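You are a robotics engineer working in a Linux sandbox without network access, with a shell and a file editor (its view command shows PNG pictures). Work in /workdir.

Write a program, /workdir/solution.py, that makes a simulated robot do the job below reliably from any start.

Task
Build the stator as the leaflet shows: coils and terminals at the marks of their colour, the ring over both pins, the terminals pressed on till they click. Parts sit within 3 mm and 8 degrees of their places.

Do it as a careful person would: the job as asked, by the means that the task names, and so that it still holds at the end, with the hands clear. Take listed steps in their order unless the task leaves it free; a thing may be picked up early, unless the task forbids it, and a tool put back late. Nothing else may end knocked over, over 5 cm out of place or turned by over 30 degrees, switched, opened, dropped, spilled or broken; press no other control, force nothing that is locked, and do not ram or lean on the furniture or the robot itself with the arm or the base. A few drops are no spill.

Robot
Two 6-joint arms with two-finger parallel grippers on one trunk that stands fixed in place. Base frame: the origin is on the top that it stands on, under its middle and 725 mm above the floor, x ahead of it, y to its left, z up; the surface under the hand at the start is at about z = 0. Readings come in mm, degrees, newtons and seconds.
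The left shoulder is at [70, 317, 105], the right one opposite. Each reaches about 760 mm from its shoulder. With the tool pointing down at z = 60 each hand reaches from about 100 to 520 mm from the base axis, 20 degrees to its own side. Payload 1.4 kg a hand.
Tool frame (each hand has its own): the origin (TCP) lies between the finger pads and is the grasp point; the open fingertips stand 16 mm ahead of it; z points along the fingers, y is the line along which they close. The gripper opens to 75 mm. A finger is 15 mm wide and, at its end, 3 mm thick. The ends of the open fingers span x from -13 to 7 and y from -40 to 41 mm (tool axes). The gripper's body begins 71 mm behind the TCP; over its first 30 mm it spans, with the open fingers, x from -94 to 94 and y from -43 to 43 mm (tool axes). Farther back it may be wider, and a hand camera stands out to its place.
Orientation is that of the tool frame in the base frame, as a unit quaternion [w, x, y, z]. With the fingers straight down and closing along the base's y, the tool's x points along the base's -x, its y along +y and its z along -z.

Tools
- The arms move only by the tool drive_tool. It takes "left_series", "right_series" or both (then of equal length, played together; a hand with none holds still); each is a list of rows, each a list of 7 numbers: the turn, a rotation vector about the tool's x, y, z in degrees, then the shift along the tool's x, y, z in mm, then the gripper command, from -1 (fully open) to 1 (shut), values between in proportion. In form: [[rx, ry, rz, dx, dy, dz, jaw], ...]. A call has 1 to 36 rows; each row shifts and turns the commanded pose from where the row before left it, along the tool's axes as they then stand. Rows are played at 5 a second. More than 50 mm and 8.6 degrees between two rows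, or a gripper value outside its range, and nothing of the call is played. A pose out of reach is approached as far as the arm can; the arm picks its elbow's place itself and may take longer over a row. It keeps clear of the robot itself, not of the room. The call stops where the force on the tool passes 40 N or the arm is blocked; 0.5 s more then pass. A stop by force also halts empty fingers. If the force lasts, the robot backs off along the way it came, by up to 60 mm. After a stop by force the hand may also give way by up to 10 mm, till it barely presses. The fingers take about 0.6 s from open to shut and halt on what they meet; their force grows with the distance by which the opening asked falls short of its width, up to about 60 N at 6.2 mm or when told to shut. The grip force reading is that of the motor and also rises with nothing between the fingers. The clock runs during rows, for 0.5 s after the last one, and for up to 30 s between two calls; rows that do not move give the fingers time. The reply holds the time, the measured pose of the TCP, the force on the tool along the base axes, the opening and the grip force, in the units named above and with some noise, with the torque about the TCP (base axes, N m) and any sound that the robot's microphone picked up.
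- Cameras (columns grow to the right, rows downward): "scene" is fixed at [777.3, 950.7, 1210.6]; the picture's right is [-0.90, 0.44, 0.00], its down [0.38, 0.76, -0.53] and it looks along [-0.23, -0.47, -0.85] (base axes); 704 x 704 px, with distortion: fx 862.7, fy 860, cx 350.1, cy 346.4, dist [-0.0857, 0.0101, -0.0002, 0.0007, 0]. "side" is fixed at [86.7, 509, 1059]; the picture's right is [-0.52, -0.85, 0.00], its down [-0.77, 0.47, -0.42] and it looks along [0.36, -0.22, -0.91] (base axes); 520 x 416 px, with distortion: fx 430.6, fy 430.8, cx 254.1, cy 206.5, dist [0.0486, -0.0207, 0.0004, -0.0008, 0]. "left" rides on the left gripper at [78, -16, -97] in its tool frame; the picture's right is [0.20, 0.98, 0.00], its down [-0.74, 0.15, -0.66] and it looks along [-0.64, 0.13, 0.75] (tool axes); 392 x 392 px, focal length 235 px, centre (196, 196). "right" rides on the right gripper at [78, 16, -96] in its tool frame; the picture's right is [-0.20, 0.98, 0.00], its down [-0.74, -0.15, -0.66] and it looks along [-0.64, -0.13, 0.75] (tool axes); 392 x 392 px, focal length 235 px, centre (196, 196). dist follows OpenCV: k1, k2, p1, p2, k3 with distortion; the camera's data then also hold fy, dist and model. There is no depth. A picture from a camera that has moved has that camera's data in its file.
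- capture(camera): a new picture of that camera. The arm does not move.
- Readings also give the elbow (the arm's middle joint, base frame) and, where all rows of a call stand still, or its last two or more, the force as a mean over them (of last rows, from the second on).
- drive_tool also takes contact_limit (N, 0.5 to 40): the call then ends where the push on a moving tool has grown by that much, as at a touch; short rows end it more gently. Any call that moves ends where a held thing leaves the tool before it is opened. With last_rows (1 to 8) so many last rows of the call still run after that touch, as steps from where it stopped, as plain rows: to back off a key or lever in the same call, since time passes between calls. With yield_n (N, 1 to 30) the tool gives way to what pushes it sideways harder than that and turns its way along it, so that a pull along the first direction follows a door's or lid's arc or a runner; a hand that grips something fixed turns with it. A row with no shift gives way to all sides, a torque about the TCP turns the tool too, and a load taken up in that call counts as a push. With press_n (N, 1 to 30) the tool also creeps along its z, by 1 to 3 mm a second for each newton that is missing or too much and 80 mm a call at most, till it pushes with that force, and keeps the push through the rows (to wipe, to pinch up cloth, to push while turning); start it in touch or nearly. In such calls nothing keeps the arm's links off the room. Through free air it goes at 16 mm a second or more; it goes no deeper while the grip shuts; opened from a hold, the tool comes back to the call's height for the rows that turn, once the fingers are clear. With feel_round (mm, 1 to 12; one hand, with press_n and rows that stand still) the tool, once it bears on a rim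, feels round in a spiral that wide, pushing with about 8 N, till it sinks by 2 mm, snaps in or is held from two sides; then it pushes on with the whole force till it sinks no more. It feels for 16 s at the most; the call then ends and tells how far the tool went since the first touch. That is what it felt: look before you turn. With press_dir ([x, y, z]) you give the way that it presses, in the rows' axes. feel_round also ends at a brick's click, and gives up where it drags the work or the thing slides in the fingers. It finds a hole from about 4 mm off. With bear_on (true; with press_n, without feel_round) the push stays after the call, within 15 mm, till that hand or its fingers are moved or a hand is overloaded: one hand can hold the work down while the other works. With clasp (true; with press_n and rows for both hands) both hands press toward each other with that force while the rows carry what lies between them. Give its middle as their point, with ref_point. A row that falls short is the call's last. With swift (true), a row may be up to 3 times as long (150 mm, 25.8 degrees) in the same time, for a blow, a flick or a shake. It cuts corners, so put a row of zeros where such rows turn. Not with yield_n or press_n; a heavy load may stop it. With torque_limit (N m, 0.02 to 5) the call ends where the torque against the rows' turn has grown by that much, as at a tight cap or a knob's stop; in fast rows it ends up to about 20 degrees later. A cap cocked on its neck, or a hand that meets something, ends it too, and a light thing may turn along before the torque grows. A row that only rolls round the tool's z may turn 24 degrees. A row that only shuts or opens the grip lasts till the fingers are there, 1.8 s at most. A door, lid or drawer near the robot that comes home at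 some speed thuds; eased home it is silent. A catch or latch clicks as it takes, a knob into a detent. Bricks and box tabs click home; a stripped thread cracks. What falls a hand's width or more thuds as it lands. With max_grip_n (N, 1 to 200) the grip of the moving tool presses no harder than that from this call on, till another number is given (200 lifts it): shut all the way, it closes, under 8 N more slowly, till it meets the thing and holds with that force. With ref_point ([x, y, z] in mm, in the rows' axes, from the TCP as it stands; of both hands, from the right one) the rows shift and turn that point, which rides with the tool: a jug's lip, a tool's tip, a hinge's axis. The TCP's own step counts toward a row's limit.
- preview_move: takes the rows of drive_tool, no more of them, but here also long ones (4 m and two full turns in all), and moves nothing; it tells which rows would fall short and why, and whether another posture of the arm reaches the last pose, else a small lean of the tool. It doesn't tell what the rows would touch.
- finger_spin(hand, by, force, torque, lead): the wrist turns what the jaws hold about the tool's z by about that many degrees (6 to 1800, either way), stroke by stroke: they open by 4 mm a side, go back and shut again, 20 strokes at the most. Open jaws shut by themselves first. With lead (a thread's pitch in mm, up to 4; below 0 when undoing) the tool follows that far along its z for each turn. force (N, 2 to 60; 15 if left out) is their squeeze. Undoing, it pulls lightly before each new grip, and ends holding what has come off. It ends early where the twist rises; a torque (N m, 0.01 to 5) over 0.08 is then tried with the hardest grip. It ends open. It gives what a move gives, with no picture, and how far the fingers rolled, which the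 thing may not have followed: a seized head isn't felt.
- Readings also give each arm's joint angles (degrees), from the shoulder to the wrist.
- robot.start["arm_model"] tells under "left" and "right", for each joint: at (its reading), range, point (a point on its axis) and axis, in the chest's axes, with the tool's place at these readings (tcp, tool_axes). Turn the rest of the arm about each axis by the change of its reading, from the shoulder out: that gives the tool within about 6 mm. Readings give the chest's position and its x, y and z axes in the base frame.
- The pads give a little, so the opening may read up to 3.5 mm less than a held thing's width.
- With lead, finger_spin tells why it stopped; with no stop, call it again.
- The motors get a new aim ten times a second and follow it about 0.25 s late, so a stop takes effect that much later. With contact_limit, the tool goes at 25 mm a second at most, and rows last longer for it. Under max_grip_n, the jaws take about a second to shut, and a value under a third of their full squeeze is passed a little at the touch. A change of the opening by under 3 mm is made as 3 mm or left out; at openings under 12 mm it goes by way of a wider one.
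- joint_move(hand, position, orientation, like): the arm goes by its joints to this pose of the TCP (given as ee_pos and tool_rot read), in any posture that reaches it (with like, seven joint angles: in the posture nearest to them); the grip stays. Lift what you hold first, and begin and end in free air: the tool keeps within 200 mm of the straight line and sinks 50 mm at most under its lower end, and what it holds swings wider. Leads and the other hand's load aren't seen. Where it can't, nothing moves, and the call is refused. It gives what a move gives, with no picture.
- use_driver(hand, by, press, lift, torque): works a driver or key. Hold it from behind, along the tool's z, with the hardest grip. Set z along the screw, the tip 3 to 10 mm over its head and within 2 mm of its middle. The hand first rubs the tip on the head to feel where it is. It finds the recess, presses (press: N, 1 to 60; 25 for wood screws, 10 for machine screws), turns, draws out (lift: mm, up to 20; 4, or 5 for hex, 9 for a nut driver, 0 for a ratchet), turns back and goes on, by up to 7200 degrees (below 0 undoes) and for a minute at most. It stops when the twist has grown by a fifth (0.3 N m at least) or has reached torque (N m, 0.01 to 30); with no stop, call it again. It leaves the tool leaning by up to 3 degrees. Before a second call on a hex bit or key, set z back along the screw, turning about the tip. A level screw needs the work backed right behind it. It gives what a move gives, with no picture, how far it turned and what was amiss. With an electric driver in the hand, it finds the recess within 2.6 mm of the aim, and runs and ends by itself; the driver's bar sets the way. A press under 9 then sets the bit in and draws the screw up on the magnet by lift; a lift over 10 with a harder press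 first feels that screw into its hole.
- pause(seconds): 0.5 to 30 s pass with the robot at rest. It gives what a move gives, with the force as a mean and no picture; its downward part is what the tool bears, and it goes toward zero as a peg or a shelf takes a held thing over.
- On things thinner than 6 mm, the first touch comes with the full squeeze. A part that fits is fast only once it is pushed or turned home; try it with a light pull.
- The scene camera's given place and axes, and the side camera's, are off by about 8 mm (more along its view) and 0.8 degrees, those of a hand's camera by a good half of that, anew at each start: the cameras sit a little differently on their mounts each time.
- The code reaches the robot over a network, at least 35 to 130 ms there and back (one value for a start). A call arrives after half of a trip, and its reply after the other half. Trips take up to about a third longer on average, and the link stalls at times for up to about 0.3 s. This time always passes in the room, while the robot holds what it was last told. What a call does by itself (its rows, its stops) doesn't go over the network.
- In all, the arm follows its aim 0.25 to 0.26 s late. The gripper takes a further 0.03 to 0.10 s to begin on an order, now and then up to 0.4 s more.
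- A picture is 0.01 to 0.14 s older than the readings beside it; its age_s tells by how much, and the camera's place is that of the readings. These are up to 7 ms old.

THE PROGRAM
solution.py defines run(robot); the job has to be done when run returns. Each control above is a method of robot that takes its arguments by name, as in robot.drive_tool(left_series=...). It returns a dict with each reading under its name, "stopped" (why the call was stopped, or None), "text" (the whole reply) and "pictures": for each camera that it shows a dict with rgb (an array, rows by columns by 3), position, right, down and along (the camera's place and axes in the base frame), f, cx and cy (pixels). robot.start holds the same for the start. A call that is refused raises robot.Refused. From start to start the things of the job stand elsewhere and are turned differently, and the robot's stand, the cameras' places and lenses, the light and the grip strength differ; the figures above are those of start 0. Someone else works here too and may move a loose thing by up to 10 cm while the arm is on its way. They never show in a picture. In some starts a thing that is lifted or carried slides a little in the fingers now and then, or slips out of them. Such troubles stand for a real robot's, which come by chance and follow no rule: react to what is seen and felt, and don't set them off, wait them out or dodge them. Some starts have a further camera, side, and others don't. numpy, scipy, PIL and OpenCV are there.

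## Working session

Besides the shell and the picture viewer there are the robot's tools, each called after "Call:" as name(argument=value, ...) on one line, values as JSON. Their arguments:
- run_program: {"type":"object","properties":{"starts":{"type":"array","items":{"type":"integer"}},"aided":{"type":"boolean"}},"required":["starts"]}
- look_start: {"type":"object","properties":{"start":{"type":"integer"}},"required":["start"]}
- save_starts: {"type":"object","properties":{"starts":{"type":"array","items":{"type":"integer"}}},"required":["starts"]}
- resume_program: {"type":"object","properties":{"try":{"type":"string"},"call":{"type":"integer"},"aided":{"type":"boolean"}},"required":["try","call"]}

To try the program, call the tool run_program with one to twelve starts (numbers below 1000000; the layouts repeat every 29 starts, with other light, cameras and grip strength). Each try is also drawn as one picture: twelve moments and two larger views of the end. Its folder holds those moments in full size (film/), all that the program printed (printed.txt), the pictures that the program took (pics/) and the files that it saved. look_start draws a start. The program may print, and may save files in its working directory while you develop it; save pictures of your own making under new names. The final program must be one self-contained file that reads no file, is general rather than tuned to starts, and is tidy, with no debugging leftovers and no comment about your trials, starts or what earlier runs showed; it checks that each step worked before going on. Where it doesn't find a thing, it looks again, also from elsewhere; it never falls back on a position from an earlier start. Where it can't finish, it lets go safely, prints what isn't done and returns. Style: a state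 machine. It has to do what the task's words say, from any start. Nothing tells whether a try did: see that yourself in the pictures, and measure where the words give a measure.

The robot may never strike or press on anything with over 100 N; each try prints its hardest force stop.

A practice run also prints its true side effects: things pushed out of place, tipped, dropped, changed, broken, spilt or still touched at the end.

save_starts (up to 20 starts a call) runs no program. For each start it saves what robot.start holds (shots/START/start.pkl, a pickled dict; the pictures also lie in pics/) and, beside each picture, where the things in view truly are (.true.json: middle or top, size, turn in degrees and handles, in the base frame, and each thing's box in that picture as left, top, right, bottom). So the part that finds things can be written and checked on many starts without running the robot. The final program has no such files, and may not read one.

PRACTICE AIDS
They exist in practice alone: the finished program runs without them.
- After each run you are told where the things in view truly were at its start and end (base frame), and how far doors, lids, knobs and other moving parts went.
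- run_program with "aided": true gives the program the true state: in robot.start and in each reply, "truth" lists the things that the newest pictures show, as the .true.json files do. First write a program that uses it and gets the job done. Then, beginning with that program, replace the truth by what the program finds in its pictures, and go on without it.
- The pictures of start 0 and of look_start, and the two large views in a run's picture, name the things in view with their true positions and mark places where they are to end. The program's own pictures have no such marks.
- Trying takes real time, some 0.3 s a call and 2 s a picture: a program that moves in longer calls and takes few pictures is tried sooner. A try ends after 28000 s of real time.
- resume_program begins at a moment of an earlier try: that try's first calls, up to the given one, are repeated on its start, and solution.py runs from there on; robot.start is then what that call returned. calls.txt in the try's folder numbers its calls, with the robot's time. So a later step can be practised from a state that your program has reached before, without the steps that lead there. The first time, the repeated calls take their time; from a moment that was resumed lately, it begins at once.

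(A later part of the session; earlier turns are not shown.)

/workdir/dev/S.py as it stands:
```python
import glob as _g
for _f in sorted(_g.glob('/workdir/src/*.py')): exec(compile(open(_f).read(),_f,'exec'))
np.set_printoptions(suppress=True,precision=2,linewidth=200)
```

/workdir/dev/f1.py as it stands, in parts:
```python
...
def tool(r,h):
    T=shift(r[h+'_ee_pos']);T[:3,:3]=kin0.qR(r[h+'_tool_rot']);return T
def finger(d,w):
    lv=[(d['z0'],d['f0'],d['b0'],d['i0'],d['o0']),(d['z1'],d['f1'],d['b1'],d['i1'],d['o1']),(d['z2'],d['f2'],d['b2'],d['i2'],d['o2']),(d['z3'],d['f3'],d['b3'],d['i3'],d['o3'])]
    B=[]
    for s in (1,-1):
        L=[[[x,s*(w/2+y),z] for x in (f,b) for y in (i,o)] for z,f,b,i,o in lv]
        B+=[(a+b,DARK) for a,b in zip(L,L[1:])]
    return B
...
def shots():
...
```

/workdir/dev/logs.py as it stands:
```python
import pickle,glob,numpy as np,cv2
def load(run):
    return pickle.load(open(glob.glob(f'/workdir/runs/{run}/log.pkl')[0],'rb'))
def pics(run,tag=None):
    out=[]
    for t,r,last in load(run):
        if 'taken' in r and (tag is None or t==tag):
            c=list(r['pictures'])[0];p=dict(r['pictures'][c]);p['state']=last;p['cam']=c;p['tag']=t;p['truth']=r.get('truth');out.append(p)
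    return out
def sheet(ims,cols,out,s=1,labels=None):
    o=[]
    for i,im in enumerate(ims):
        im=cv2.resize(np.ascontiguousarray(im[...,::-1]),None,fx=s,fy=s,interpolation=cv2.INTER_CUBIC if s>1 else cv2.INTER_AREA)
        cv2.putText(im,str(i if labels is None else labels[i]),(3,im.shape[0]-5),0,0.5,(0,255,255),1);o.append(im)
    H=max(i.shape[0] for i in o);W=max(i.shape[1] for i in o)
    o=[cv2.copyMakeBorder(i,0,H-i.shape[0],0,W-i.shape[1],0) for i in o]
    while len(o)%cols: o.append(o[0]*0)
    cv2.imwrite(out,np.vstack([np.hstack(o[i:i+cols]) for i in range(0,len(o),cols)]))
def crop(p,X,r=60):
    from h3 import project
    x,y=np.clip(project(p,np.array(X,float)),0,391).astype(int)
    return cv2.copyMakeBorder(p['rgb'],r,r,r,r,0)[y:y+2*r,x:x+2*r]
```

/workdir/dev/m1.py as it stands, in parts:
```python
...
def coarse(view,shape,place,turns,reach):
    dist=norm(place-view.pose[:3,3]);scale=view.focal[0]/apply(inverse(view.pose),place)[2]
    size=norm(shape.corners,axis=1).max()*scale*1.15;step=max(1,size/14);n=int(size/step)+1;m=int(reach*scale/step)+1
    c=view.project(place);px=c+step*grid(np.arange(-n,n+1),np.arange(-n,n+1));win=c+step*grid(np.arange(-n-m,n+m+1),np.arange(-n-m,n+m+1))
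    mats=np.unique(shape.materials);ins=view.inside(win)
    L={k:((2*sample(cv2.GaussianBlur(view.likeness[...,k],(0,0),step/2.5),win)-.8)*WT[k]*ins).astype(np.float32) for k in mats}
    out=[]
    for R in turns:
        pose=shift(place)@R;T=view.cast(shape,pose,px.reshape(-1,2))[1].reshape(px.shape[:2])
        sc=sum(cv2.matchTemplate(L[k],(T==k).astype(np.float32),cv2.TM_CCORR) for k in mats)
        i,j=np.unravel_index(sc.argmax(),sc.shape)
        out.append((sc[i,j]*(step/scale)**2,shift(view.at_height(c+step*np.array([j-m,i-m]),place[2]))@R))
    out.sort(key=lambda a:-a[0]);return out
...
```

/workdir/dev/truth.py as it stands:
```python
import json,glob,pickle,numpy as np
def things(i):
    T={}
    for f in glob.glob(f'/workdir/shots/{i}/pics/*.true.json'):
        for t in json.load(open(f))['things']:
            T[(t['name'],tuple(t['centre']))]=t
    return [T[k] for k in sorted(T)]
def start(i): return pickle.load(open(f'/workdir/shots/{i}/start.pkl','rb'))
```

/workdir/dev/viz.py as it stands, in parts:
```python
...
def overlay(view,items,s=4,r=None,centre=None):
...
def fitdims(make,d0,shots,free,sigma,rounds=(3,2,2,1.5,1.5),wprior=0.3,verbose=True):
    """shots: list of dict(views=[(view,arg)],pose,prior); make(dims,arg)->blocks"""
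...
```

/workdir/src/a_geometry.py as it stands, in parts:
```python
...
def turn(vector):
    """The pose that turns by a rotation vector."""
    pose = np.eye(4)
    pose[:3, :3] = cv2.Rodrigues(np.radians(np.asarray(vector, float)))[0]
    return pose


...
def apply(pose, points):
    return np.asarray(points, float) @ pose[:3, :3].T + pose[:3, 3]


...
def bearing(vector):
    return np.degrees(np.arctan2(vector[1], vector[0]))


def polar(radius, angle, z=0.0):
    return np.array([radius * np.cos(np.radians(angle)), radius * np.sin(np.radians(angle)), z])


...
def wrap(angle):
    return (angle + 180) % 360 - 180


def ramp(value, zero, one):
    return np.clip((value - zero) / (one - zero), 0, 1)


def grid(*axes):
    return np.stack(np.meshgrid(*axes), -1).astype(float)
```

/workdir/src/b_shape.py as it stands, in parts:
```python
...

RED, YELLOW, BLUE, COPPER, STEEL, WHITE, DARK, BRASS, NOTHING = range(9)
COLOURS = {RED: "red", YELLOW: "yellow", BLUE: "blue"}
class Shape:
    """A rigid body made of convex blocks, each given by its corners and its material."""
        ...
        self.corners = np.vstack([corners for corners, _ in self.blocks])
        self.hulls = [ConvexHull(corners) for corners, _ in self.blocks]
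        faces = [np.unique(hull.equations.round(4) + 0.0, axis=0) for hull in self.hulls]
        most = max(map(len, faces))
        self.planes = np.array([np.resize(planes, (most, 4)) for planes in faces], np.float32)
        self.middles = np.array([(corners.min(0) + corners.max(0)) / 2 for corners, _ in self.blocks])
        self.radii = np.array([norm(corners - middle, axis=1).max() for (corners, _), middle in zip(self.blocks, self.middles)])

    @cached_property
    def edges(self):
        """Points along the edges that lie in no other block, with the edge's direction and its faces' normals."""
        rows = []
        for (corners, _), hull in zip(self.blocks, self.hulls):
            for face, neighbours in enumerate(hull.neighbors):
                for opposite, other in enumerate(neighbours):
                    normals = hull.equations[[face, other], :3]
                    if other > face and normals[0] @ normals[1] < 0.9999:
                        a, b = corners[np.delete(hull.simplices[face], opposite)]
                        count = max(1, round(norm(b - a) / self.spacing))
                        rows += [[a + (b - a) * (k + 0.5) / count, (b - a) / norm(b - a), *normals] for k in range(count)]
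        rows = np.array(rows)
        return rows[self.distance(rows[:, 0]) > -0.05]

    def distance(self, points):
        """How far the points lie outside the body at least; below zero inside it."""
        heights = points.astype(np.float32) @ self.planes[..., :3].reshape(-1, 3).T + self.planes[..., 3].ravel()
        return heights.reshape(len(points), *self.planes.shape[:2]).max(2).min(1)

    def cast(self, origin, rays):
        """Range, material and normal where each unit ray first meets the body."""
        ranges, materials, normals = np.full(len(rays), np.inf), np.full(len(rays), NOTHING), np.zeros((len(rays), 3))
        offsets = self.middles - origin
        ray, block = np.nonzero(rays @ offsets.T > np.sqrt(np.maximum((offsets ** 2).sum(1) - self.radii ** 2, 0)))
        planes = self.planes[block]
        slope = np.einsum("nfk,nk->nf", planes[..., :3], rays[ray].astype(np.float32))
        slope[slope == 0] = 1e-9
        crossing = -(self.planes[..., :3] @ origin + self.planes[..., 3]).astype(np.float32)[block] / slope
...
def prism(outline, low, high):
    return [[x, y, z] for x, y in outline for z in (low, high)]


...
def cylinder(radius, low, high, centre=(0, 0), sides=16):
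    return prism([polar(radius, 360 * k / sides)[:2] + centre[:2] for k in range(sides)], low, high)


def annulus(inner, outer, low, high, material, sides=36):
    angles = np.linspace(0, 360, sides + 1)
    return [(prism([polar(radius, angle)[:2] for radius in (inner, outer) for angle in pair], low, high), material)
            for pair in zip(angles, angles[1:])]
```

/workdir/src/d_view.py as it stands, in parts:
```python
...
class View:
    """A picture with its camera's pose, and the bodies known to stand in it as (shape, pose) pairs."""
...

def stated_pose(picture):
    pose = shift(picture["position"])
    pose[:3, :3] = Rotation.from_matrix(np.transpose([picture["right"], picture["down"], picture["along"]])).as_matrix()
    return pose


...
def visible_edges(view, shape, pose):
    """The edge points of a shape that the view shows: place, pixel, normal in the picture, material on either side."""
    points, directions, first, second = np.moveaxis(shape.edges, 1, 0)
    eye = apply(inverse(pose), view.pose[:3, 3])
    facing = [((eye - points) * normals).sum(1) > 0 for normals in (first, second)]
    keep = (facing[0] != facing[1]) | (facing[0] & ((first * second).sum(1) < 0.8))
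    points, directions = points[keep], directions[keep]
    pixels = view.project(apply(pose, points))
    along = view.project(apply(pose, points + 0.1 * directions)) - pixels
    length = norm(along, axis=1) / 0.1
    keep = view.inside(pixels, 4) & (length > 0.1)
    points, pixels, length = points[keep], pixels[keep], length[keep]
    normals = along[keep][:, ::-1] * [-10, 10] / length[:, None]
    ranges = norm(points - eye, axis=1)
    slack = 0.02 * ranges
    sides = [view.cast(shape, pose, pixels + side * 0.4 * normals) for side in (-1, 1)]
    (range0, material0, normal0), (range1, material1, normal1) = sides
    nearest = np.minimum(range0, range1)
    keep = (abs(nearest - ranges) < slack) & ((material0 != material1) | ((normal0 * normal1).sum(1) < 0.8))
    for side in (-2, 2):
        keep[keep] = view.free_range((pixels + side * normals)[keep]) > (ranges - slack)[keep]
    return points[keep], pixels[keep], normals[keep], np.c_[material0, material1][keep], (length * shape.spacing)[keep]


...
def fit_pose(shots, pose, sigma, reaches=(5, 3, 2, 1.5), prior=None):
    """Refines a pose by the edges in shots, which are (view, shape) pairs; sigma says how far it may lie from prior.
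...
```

View /workdir/v/a.png

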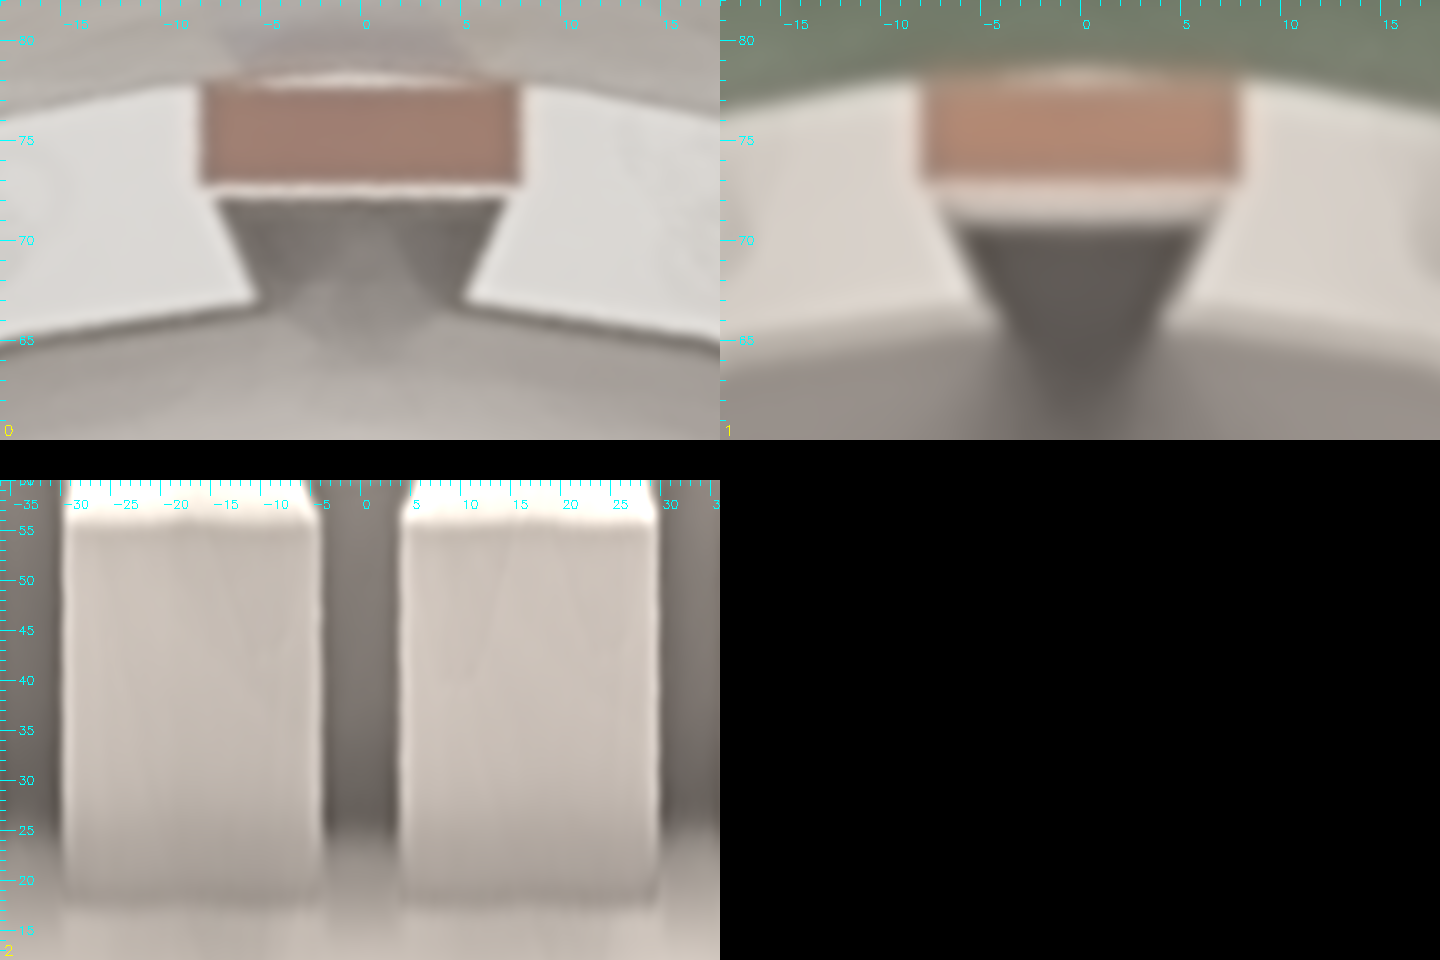

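View /workdir/v/b.png

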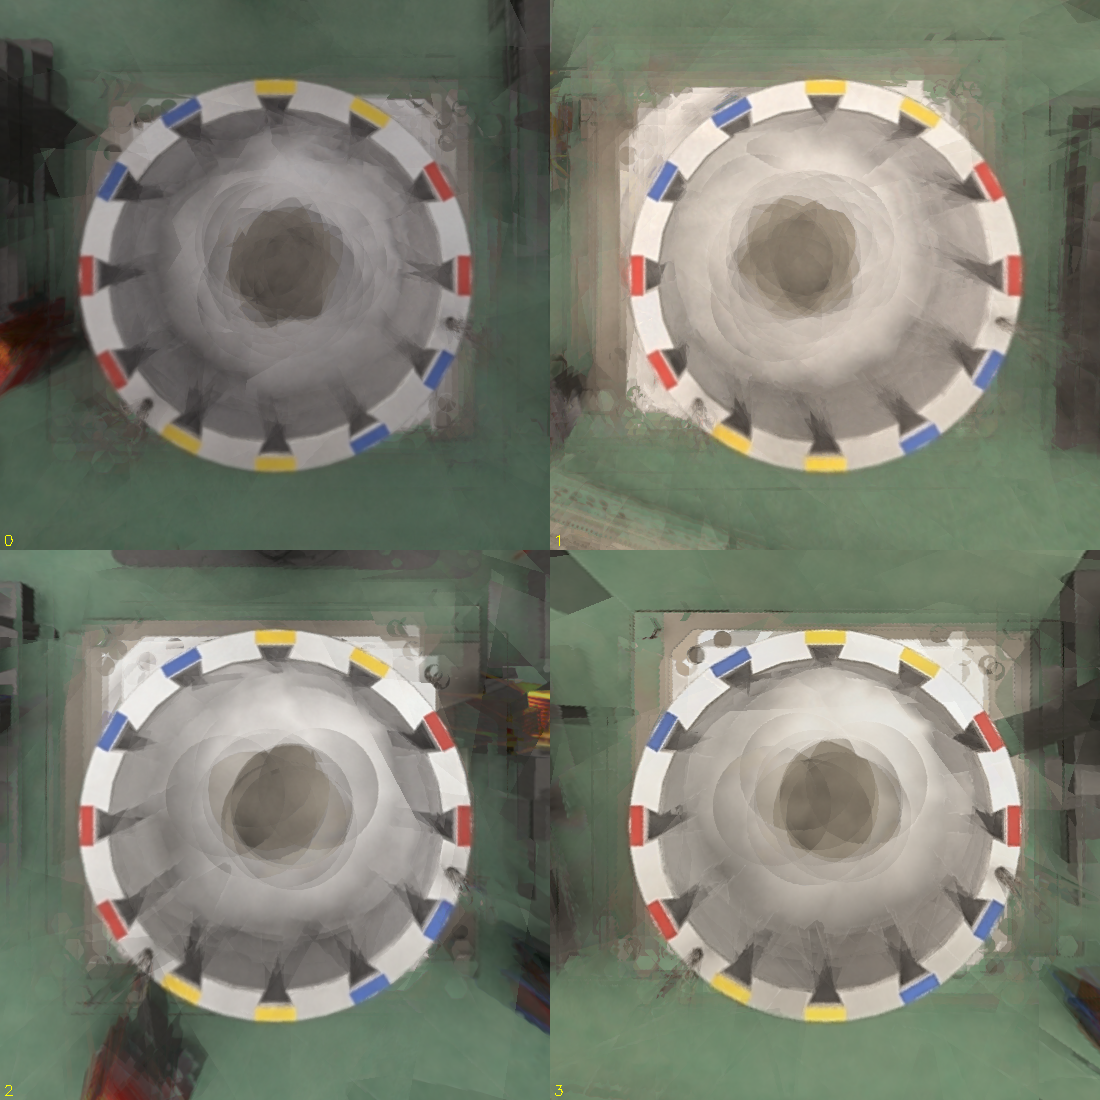

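```bash
cd /workdir/dev; rm -f ../v/a.png; cat > t.py <<'E'
from viz import *
from logs import *
P=pics('006_start7','ring');Q=pics('007_start3','ring')
print(len(P),len(Q),[t for p in (P[0],Q[0]) for t in p['truth'] if 'ring' in t['name']])
ims=[crop(p,(197,166,10),110) for p in P[::len(P)//3][:3]]+[crop(p,(363,209,10),110) for p in Q[::len(Q)//3][:3]]
sheet(ims,3,'../v/a.png',2.4)
P=pics('006_start7','term');Q=pics('006_start0','term');print(len(P),len(Q))
sheet([crop(p,(342,-672,8),40) for p in P[:12]]+[crop(p,(186,-57,8),40) for p in Q[:12]],6,'../v/b.png',3)
E
python3 t.py
```

```text
20 20 [{'name': 'connection ring', 'centre': [197.0, 166.0, 13.0], 'size': [138.0, 124.0, 26.0], 'yaw': -56.0, 'tilt': 0, 'foot_top_z': [0.0, 26.0]}, {'name': 'connection ring', 'centre': [363.0, 209.0, 13.0], 'size': [138.0, 124.0, 26.0], 'yaw': -81.0, 'tilt': 0, 'foot_top_z': [0.0, 26.0]}]
20 20
```

View /workdir/v/a.png

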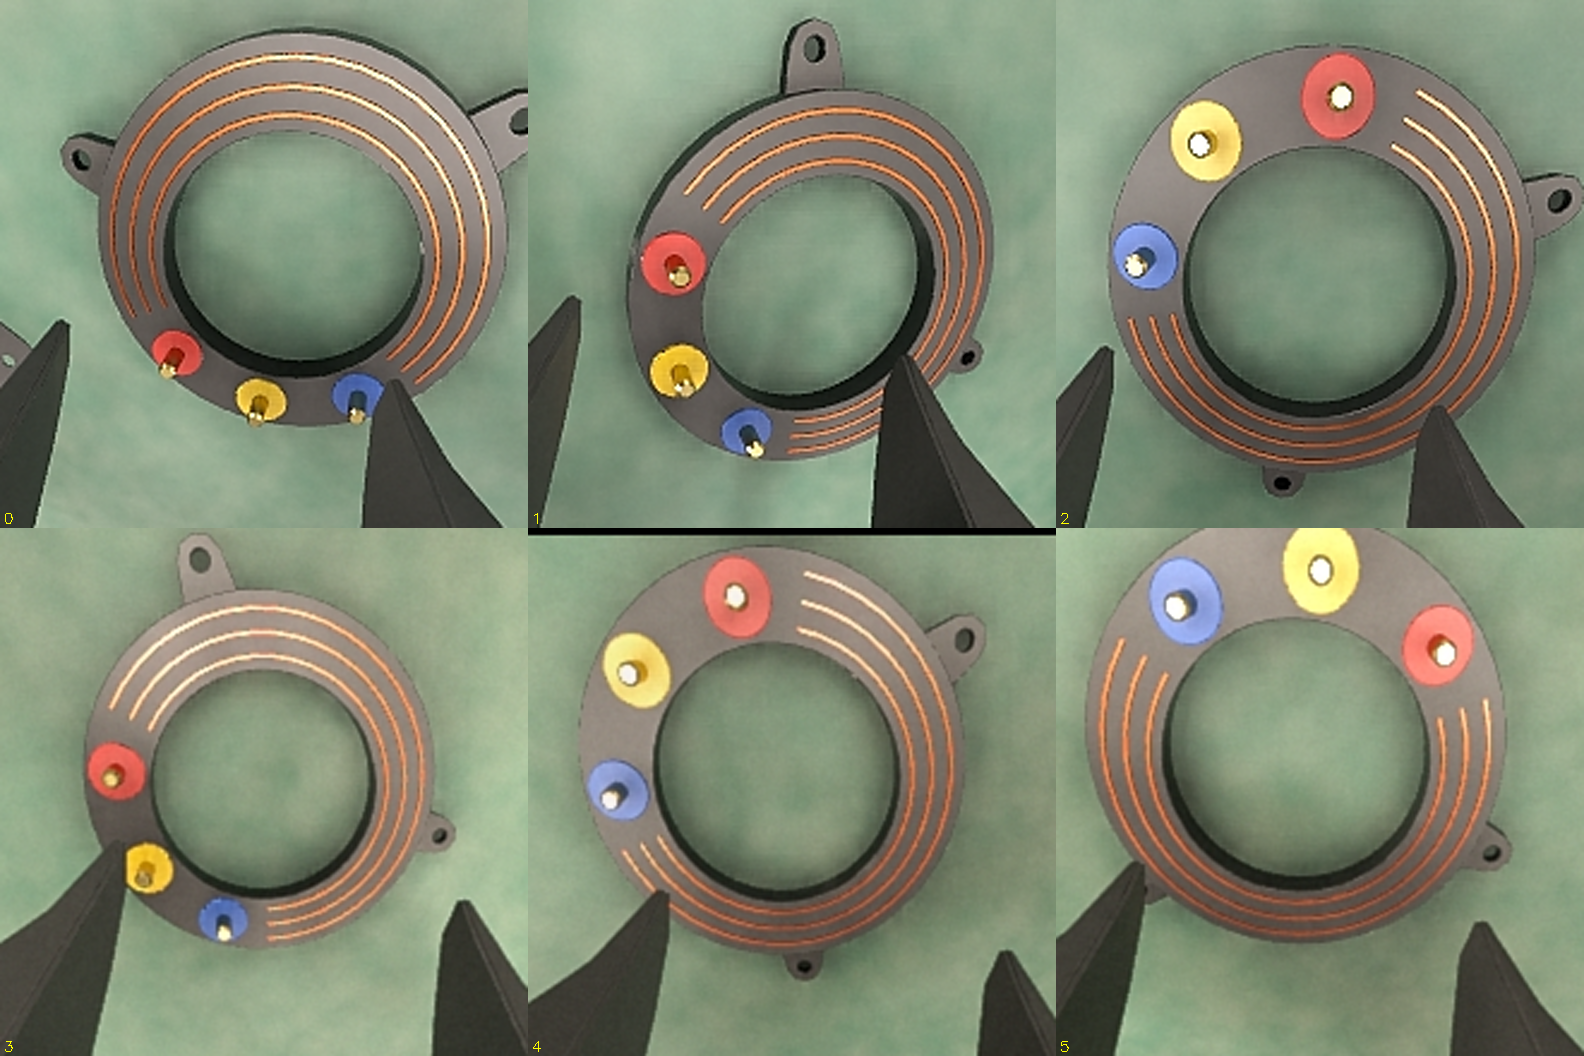

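View /workdir/v/b.png

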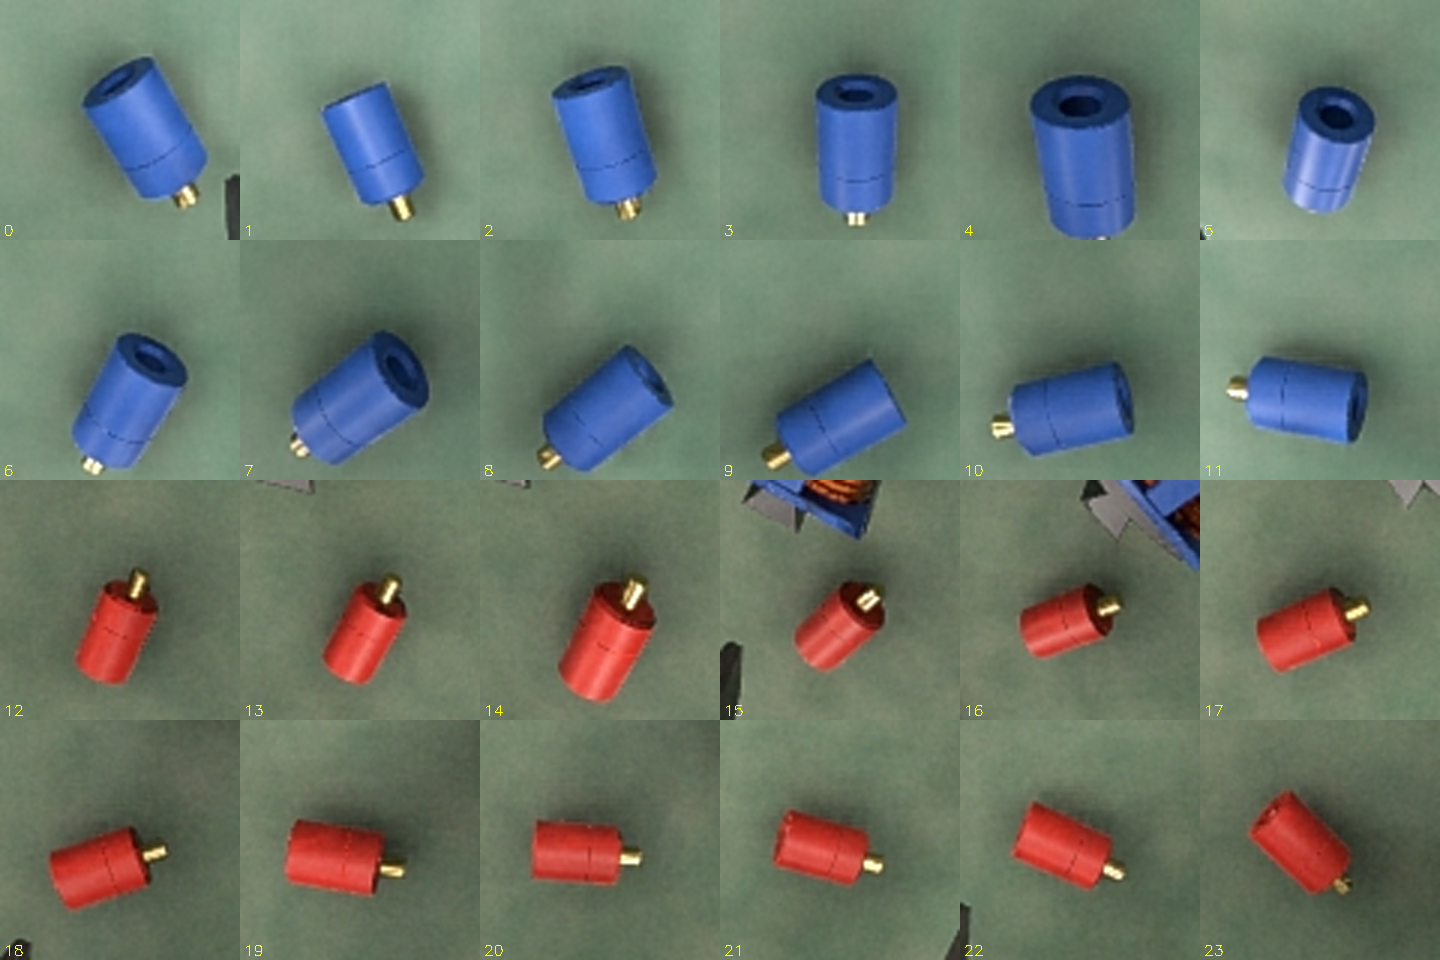

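```bash
cd /workdir/dev; rm -f ../v/a.png ../v/b.png; python3 - <<'E'
import re
s=open('/workdir/src/d_view.py').read()
s=s.replace("keep = (abs(nearest - ranges) < slack) & ((material0 != material1) | ((normal0 * normal1).sum(1) < 0.8))",
"keep = (abs(nearest - ranges) < slack) & ((material0 != material1) | ((normal0 * normal1).sum(1) < 0.8)\n                                              | (np.maximum(range0, range1) > nearest + 6))")
open('/workdir/src/d_view.py','w').write(s)
E
cat > m4.py <<'E'
from m1 import *
import f1
def ring(d,_=None):
    B=annulus(d['ri'],d['ro'],0,d['zt'],DARK,48)
    for c,a in ((0,-d['a']),(1,0),(2,d['a'])):
        B+=[(cylinder(d['rd'],d['zt']-1,d['zt']+d['zd'],polar(d['rc'],a)),c),(cylinder(2.5,d['zt'],26,polar(d['rc'],a),8),BRASS)]
    for a in (-d['e'],d['e']):
        R=turn(a*Z);t=np.linspace(-90,90,7)
        out=[polar(d['re'],x)[:2]+[d['rp'],0] for x in t];inn=[polar(d['rh'],x)[:2]+[d['rp'],0] for x in np.linspace(-90,270,13)]
        for k in range(6): B.append((apply(R,prism([out[k],out[k+1],inn[k],inn[k+1]],d['e0'],d['e1'])),DARK))
        back=[out[-1]]+[(54,y) for y in np.linspace(d['eb'],-d['eb'],5)]+[out[0]]
        for k in range(6): B.append((apply(R,prism([back[k],back[k+1],inn[6+k],inn[7+k]],d['e0'],d['e1'])),DARK))
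    return B
R0=dict(ri=35,ro=58,zt=10,a=40,rd=9,zd=.5,rc=46,e=120,re=7,rp=72,rh=3.2,e0=0,e1=6,eb=9)
def term(d,c): return [(cylinder(d['r'],-14,d['z']),c),(cylinder(2.2,d['z'],14,sides=8),BRASS)]
if __name__=='__main__':
    fd,fp=pickle.load(open('f1.pkl','rb'));fp=dict(fp)
    S=[];sh=Shape(ring(R0))
    for run,place in (('006_start7',(197,166,0)),('007_start3',(363,209,0))):
        yaw=None
        for p in pics(run,'ring'):
            h=p['cam'];v=View(p,bodies=[(Shape(f1.finger(fd,p['state'][h+'_width'])),f1.tool(p['state'],h))])
            o=coarse(v,sh,np.array(place,float),[turn(a*Z) for a in (range(0,360,8) if yaw is None else yaw+np.arange(-8,9,4))],50)
            pose,share,_=fit_pose([(v,sh)],o[0][1],[8,8,8,3,3,10],(8,5,3));yaw=yaw or bearing(pose[:,0])
            S.append(dict(views=[(v,0)],pose=pose,prior=pose));print('%.0f %.2f %.0f'%(o[0][0],share,bearing(pose[:,0])),end=' | ')
    d=fitdims(ring,R0,S,[k for k in R0 if k not in('rp','zd')],[10,10,10,5,5,10],(6,5,4,4,3,3,2,2,2,1.5,1.5))
    pickle.dump((d,[s['pose'] for s in S]),open('m4.pkl','wb'));sh=Shape(ring(d))
    sheet([overlay(s['views'][0][0],[(sh,s['pose'])],3.5,110) for s in S[1::10]],2,'../v/a.png')
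E
time python3 m4.py
```

```text
947 0.17 -153 | 443 0.21 -146 | 652 0.17 -147 | 1663 0.18 -149 | 780 0.21 -152 | 1876 0.28 -146 | 1646 0.31 -149 | 2288 0.29 -145 | 2184 0.27 -147 | 1187 0.17 -148 | 1893 0.29 -146 | 2068 0.25 -145 | 1762 0.21 -144 | 1430 0.18 -148 | 1089 0.16 -145 | 2308 0.28 -144 | 1607 0.21 -147 | 1911 0.28 -148 | 1542 0.25 -144 | 1787 0.23 -142 | 470 0.18 -174 | 971 0.19 -174 | 1875 0.21 -165 | 1532 0.20 -167 | 1499 0.18 -166 | 1830 0.18 -165 | 968 0.08 -169 | 1117 0.17 -165 | 2094 0.24 -176 | 1307 0.12 -169 | 1577 0.18 -165 | 1157 0.13 -161 | 846 0.10 -164 | 712 0.14 -173 | 1669 0.19 -174 | 1834 0.23 -167 | 1368 0.19 -168 | 501 0.14 -165 | 1386 0.14 -166 | 1765 0.19 -170 | 32 / 40 share 0.37 ri=38.55(0.05) ro=61.76(0.08) zt=0.08(0.05) a=40.23(0.05) rd=9.39(0.03) rc=50.96(0.07) e=117.79(0.05) re=8.07(0.08) rh=2.08(0.07) e0=-5.08(0.26) e1=-4.89(0.18) eb=6.27(0.32)
real	0m30.551s
user	0m55.296s
sys	0m0.641s
```

View /workdir/v/a.png

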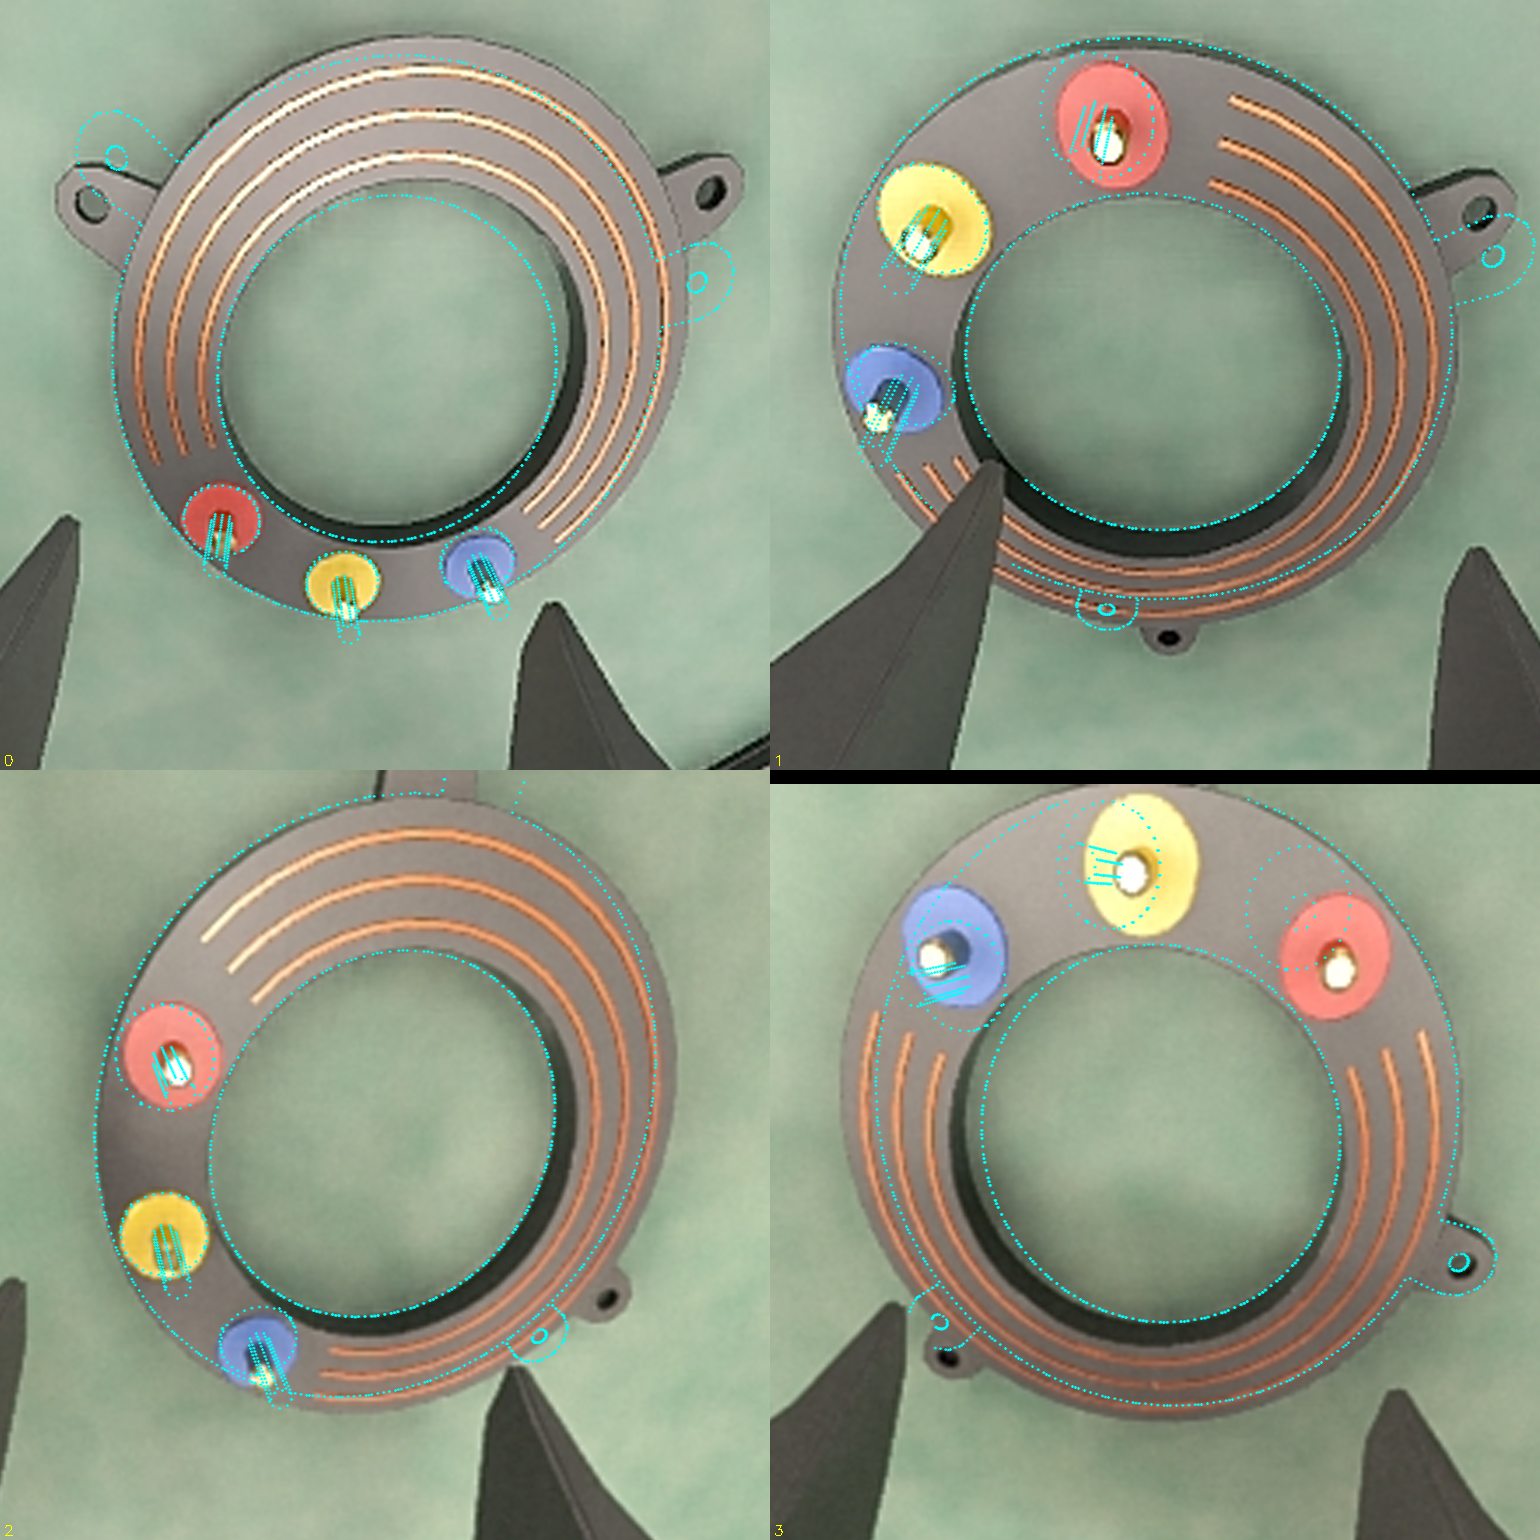

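```bash
cd /workdir/dev; rm -f ../v/a.png; sed -i 's/DARK/STEEL/g; s/^R0=.*/R0=dict(ri=38,ro=62,zt=12,a=38,rd=9.5,zd=.4,rc=50,e=120,re=6.5,rp=73,rh=3.2,e0=0,e1=6,eb=9)/; s/(54,y)/(58,y)/; s/not in(.rp.,.zd.)/not in("ro","zd","e0")/' m4.py; sed -i 's/step=max(1,size\/14)/step=max(1,min(3,size\/14))/' m1.py; time python3 m4.py
```

```text
3396 0.05 152 | 3361 0.06 153 | 3343 0.03 160 | 3296 0.05 155 | 3221 0.05 154 | 3151 0.04 156 | 2846 0.04 159 | 3172 0.04 160 | 3035 0.03 159 | 3214 0.03 155 | 2769 0.05 158 | 2935 0.05 160 | 2947 0.04 159 | 3114 0.05 149 | 3416 0.03 161 | 2834 0.04 159 | 3360 0.07 157 | 3097 0.07 145 | 3194 0.07 159 | 3429 0.06 156 | 3617 0.06 -104 | 3627 0.05 -105 | 3414 0.03 -107 | 3293 0.04 -103 | 3410 0.03 -97 | 3130 0.04 -104 | 3059 0.03 -97 | 3092 0.02 -110 | 3201 0.02 -111 | 2983 0.04 -111 | 2938 0.03 -108 | 3125 0.02 -109 | 3132 0.01 -108 | 3069 0.04 -101 | 2715 0.04 -90 | 2992 0.04 -98 | 3066 0.03 -112 | 3132 0.02 -105 | 3009 0.03 -109 | 3019 0.04 -107 | 0 / 40 share nan ri=38.00(3.33) zt=12.00(3.33) a=38.00(3.33) rd=9.50(3.33) rc=50.00(3.33) e=120.00(3.33) re=6.50(3.33) rp=73.00(3.33) rh=3.20(3.33) e1=6.00(3.33) eb=9.00(3.33)
numpy/_core/fromnumeric.py:3860: RuntimeWarning: Mean of empty slice.
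  return _methods._mean(a, axis=axis, dtype=dtype,
numpy/_core/_methods.py:144: RuntimeWarning: invalid value encountered in scalar divide
  ret = ret.dtype.type(ret / rcount)

real	0m27.336s
user	0m48.709s
sys	0m0.977s
```

```bash
cd /workdir/dev; rm -f ../v/a.png; cat > c1.py <<'E'
from m1 import *
import f1
fd,fp=pickle.load(open('f1.pkl','rb'));fp=dict(fp)
out=[];ims=[]
for s in f1.shots():
    v,w=s['views'][0];px=grid(np.arange(0,392,3),np.arange(0,392,3)).reshape(-1,2)
    sh=Shape(f1.finger(fd,w));r,m,n=v.cast(sh,fp[s['name']],px);k=(n[:,0]>.9)&(px[:,1]<255)
    c=v.rgb[px[:,1].astype(int),px[:,0].astype(int)];f=np.median(c[k],0) if k.any() else np.ones(3)
    g=c[(c[:,1]>c[:,0]+8)&(c[:,1]>c[:,2]+8)];t=np.median(g,0) if len(g)>500 else np.full(3,np.nan)
    out.append([*f,*t,len(g)/len(c)])
o=np.array(out);L=np.log(o[:,:6]);F=L[:,[0,2]]-L[:,1:2];T=L[:,[3,5]]-L[:,4:5];ok=np.isfinite(T[:,0])
print('finger',F.mean(0),F.std(0),F.min(0),F.max(0),'val',np.percentile(o[:,1],[0,10,50,90,100]));print('table',T[ok].mean(0),T[ok].std(0),'val',np.percentile(o[ok,4],[0,10,50,90,100]),'bal',(T-F)[ok].mean(0),(T-F)[ok].std(0),(T-F)[ok].min(0),(T-F)[ok].max(0))
import truth
sheet([truth.start(i)['pictures'][h]['rgb'] for i in range(0,29,2) for h in ('left','right')],8,'../v/a.png',.5)
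E
python3 c1.py
```

```text
finger [ 0.01 -0.09] [0.05 0.05] [-0.1  -0.18] [0.13 0.06] val [ 40.  49.  59.  81. 100.]
table [-0.19 -0.19] [0.04 0.03] val [ 94. 126. 147. 173. 188.] bal [-0.2 -0.1] [0.03 0.04] [-0.27 -0.19] [-0.14 -0.02]
```

View /workdir/v/a.png

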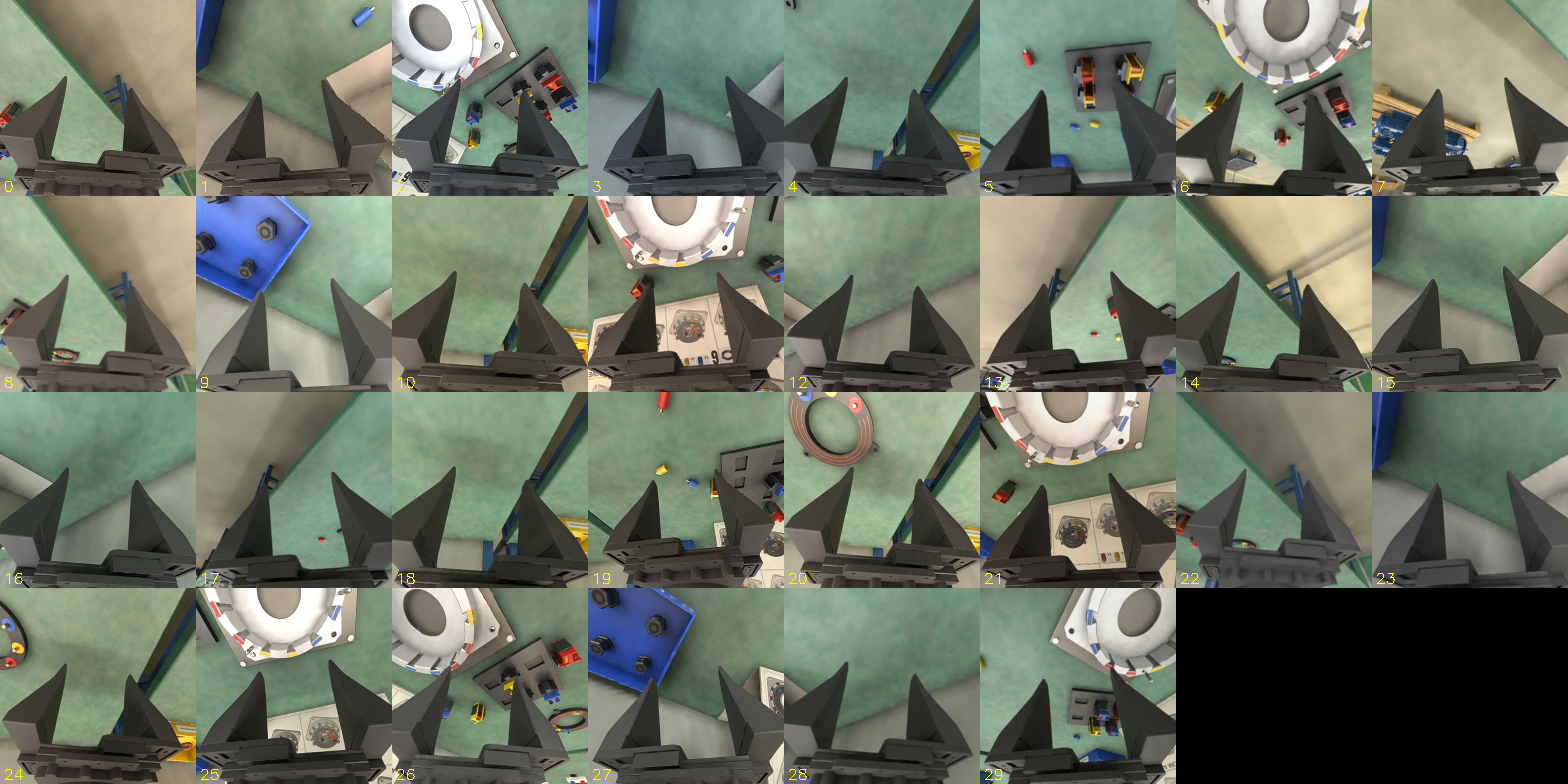

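```bash
cd /workdir/dev; rm -f ../v/a.png; python3 - <<'E'
s=open('/workdir/src/d_view.py').read()
a=s.index("    @cached_property\n    def likeness");b=s.index("def stated_pose")
s=s[:a]+'''    @cached_property
    def likeness(self):
        """For each pixel, from 0 to 1, how much it looks like each material."""
        rgb = cv2.GaussianBlur(self.rgb, (0, 0), 0.5)
        hue, _, value = np.moveaxis(cv2.cvtColor(rgb, cv2.COLOR_RGB2HSV), -1, 0)
        colour = (value - rgb.min(-1)) / (value + 12)

        def hues(middle, half, soft):
            return ramp(abs(wrap(hue - middle)), half + soft, half)

        green = ramp(np.log(cv2.GaussianBlur(rgb, (0, 0), 0.8) + 10) @ np.float32([-0.5, 1, -0.5]), 0.05, 0.1) * hues(130, 50, 20)
        usual = np.percentile(value[green > 0.5], 60) if (green > 0.5).sum() > 2000 else 140
        table = green * ramp(value, 0.5 * usual, 0.65 * usual)
        grey = ramp(colour, 0.38, 0.26) * (1 - table)
        return np.stack([hues(-2, 11, 6) * ramp(colour, 0.22, 0.38), hues(50, 9, 6) * ramp(colour, 0.26, 0.42),
                         hues(222, 14, 10) * ramp(colour, 0.18, 0.34), hues(26, 12, 6) * ramp(colour, 0.25, 0.4),
                         grey, grey * ramp(value, 170, 110), hues(42, 18, 10) * ramp(colour, 0.1, 0.25), table,
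                         np.ones_like(hue)], -1).astype(np.float32)


'''+s[b:]
open('/workdir/src/d_view.py','w').write(s)
s=open('/workdir/src/b_shape.py').read()
s=s.replace("RED, YELLOW, BLUE, COPPER, STEEL, WHITE, DARK, BRASS, NOTHING = range(9)","RED, YELLOW, BLUE, COPPER, GREY, DARK, BRASS, TABLE, NOTHING = range(9)")
open('/workdir/src/b_shape.py','w').write(s)
E
sed -i 's/STEEL/GREY/g; s/WHITE/GREY/g' m1.py m2.py m4.py; sed -i 's/^WT=.*/WT=np.array([1,1,1,.6,.4,.4,.5,0,0])/' m1.py; time python3 m4.py
```

```text
2538 0.32 -143 | 2910 0.28 -145 | 2766 0.27 -144 | 2371 0.32 -148 | 2772 0.28 -147 | 2651 0.37 -147 | 2573 0.36 -149 | 2628 0.28 -147 | 2529 0.35 -148 | 2778 0.28 -149 | 2305 0.41 -148 | 2848 0.32 -147 | 2939 0.28 -147 | 2992 0.25 -147 | 3078 0.30 -147 | 2831 0.33 -148 | 2878 0.31 -146 | 2603 0.37 -148 | 2888 0.31 -147 | 2747 0.28 -146 | 2839 0.17 -166 | 2451 0.31 -172 | 2464 0.21 -166 | 2191 0.29 -173 | 2476 0.18 -171 | 2699 0.27 -173 | 2666 0.15 -169 | 2588 0.29 -171 | 2474 0.35 -171 | 2560 0.19 -169 | 2779 0.30 -172 | 2561 0.19 -171 | 2365 0.22 -168 | 2331 0.24 -170 | 2451 0.38 -170 | 2552 0.30 -169 | 2213 0.25 -173 | 2641 0.24 -169 | 2085 0.31 -170 | 2400 0.27 -170 | 40 / 40 share 0.57 ri=40.14(0.01) zt=11.58(0.03) a=40.18(0.03) rd=9.26(0.01) rc=51.13(0.02) e=119.97(0.04) re=13.66(0.07) rp=71.41(0.09) rh=10.13(0.09) e1=4.06(0.18) eb=5.49(0.23)
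real	0m35.634s
user	1m5.698s
sys	0m1.023s
```

```bash
cd /workdir/dev; rm -f ../v/a.png; cat > m5.py <<'E'
from m4 import *
fd,fp=pickle.load(open('f1.pkl','rb'));d,poses=pickle.load(open('m4.pkl','rb'))
V=[View(p,bodies=[(Shape(f1.finger(fd,p['state'][p['cam']+'_width'])),f1.tool(p['state'],p['cam']))]) for run in ('006_start7','007_start3') for p in pics(run,'ring')]
d.update(re=6.5,rp=73,rh=3.2,e1=6,eb=9)
S=[dict(views=[(v,0)],pose=T,prior=T) for v,T in zip(V,poses)]
d=fitdims(ring,d,S,[k for k in R0 if k not in("ro","zd")],[10,10,10,5,5,10],(2.5,2,2,1.5,1.5,1.5,1.5))
sh=Shape(ring(d))
sheet([overlay(s['views'][0][0],[(sh,s['pose'])],8,24,apply(s['pose'],polar(70,a,4))) for s in S[1::7] for a in (120,240)],4,'../v/a.png')
E
python3 m5.py
```

```text
40 / 40 share 0.58 ri=40.13(0.01) zt=11.57(0.04) a=40.19(0.03) rd=9.26(0.01) rc=51.12(0.02) e=120.27(0.08) re=8.56(0.19) rp=72.00(0.30) rh=2.10(0.26) e0=1.81(0.65) e1=5.63(0.32) eb=8.66(0.22)
```

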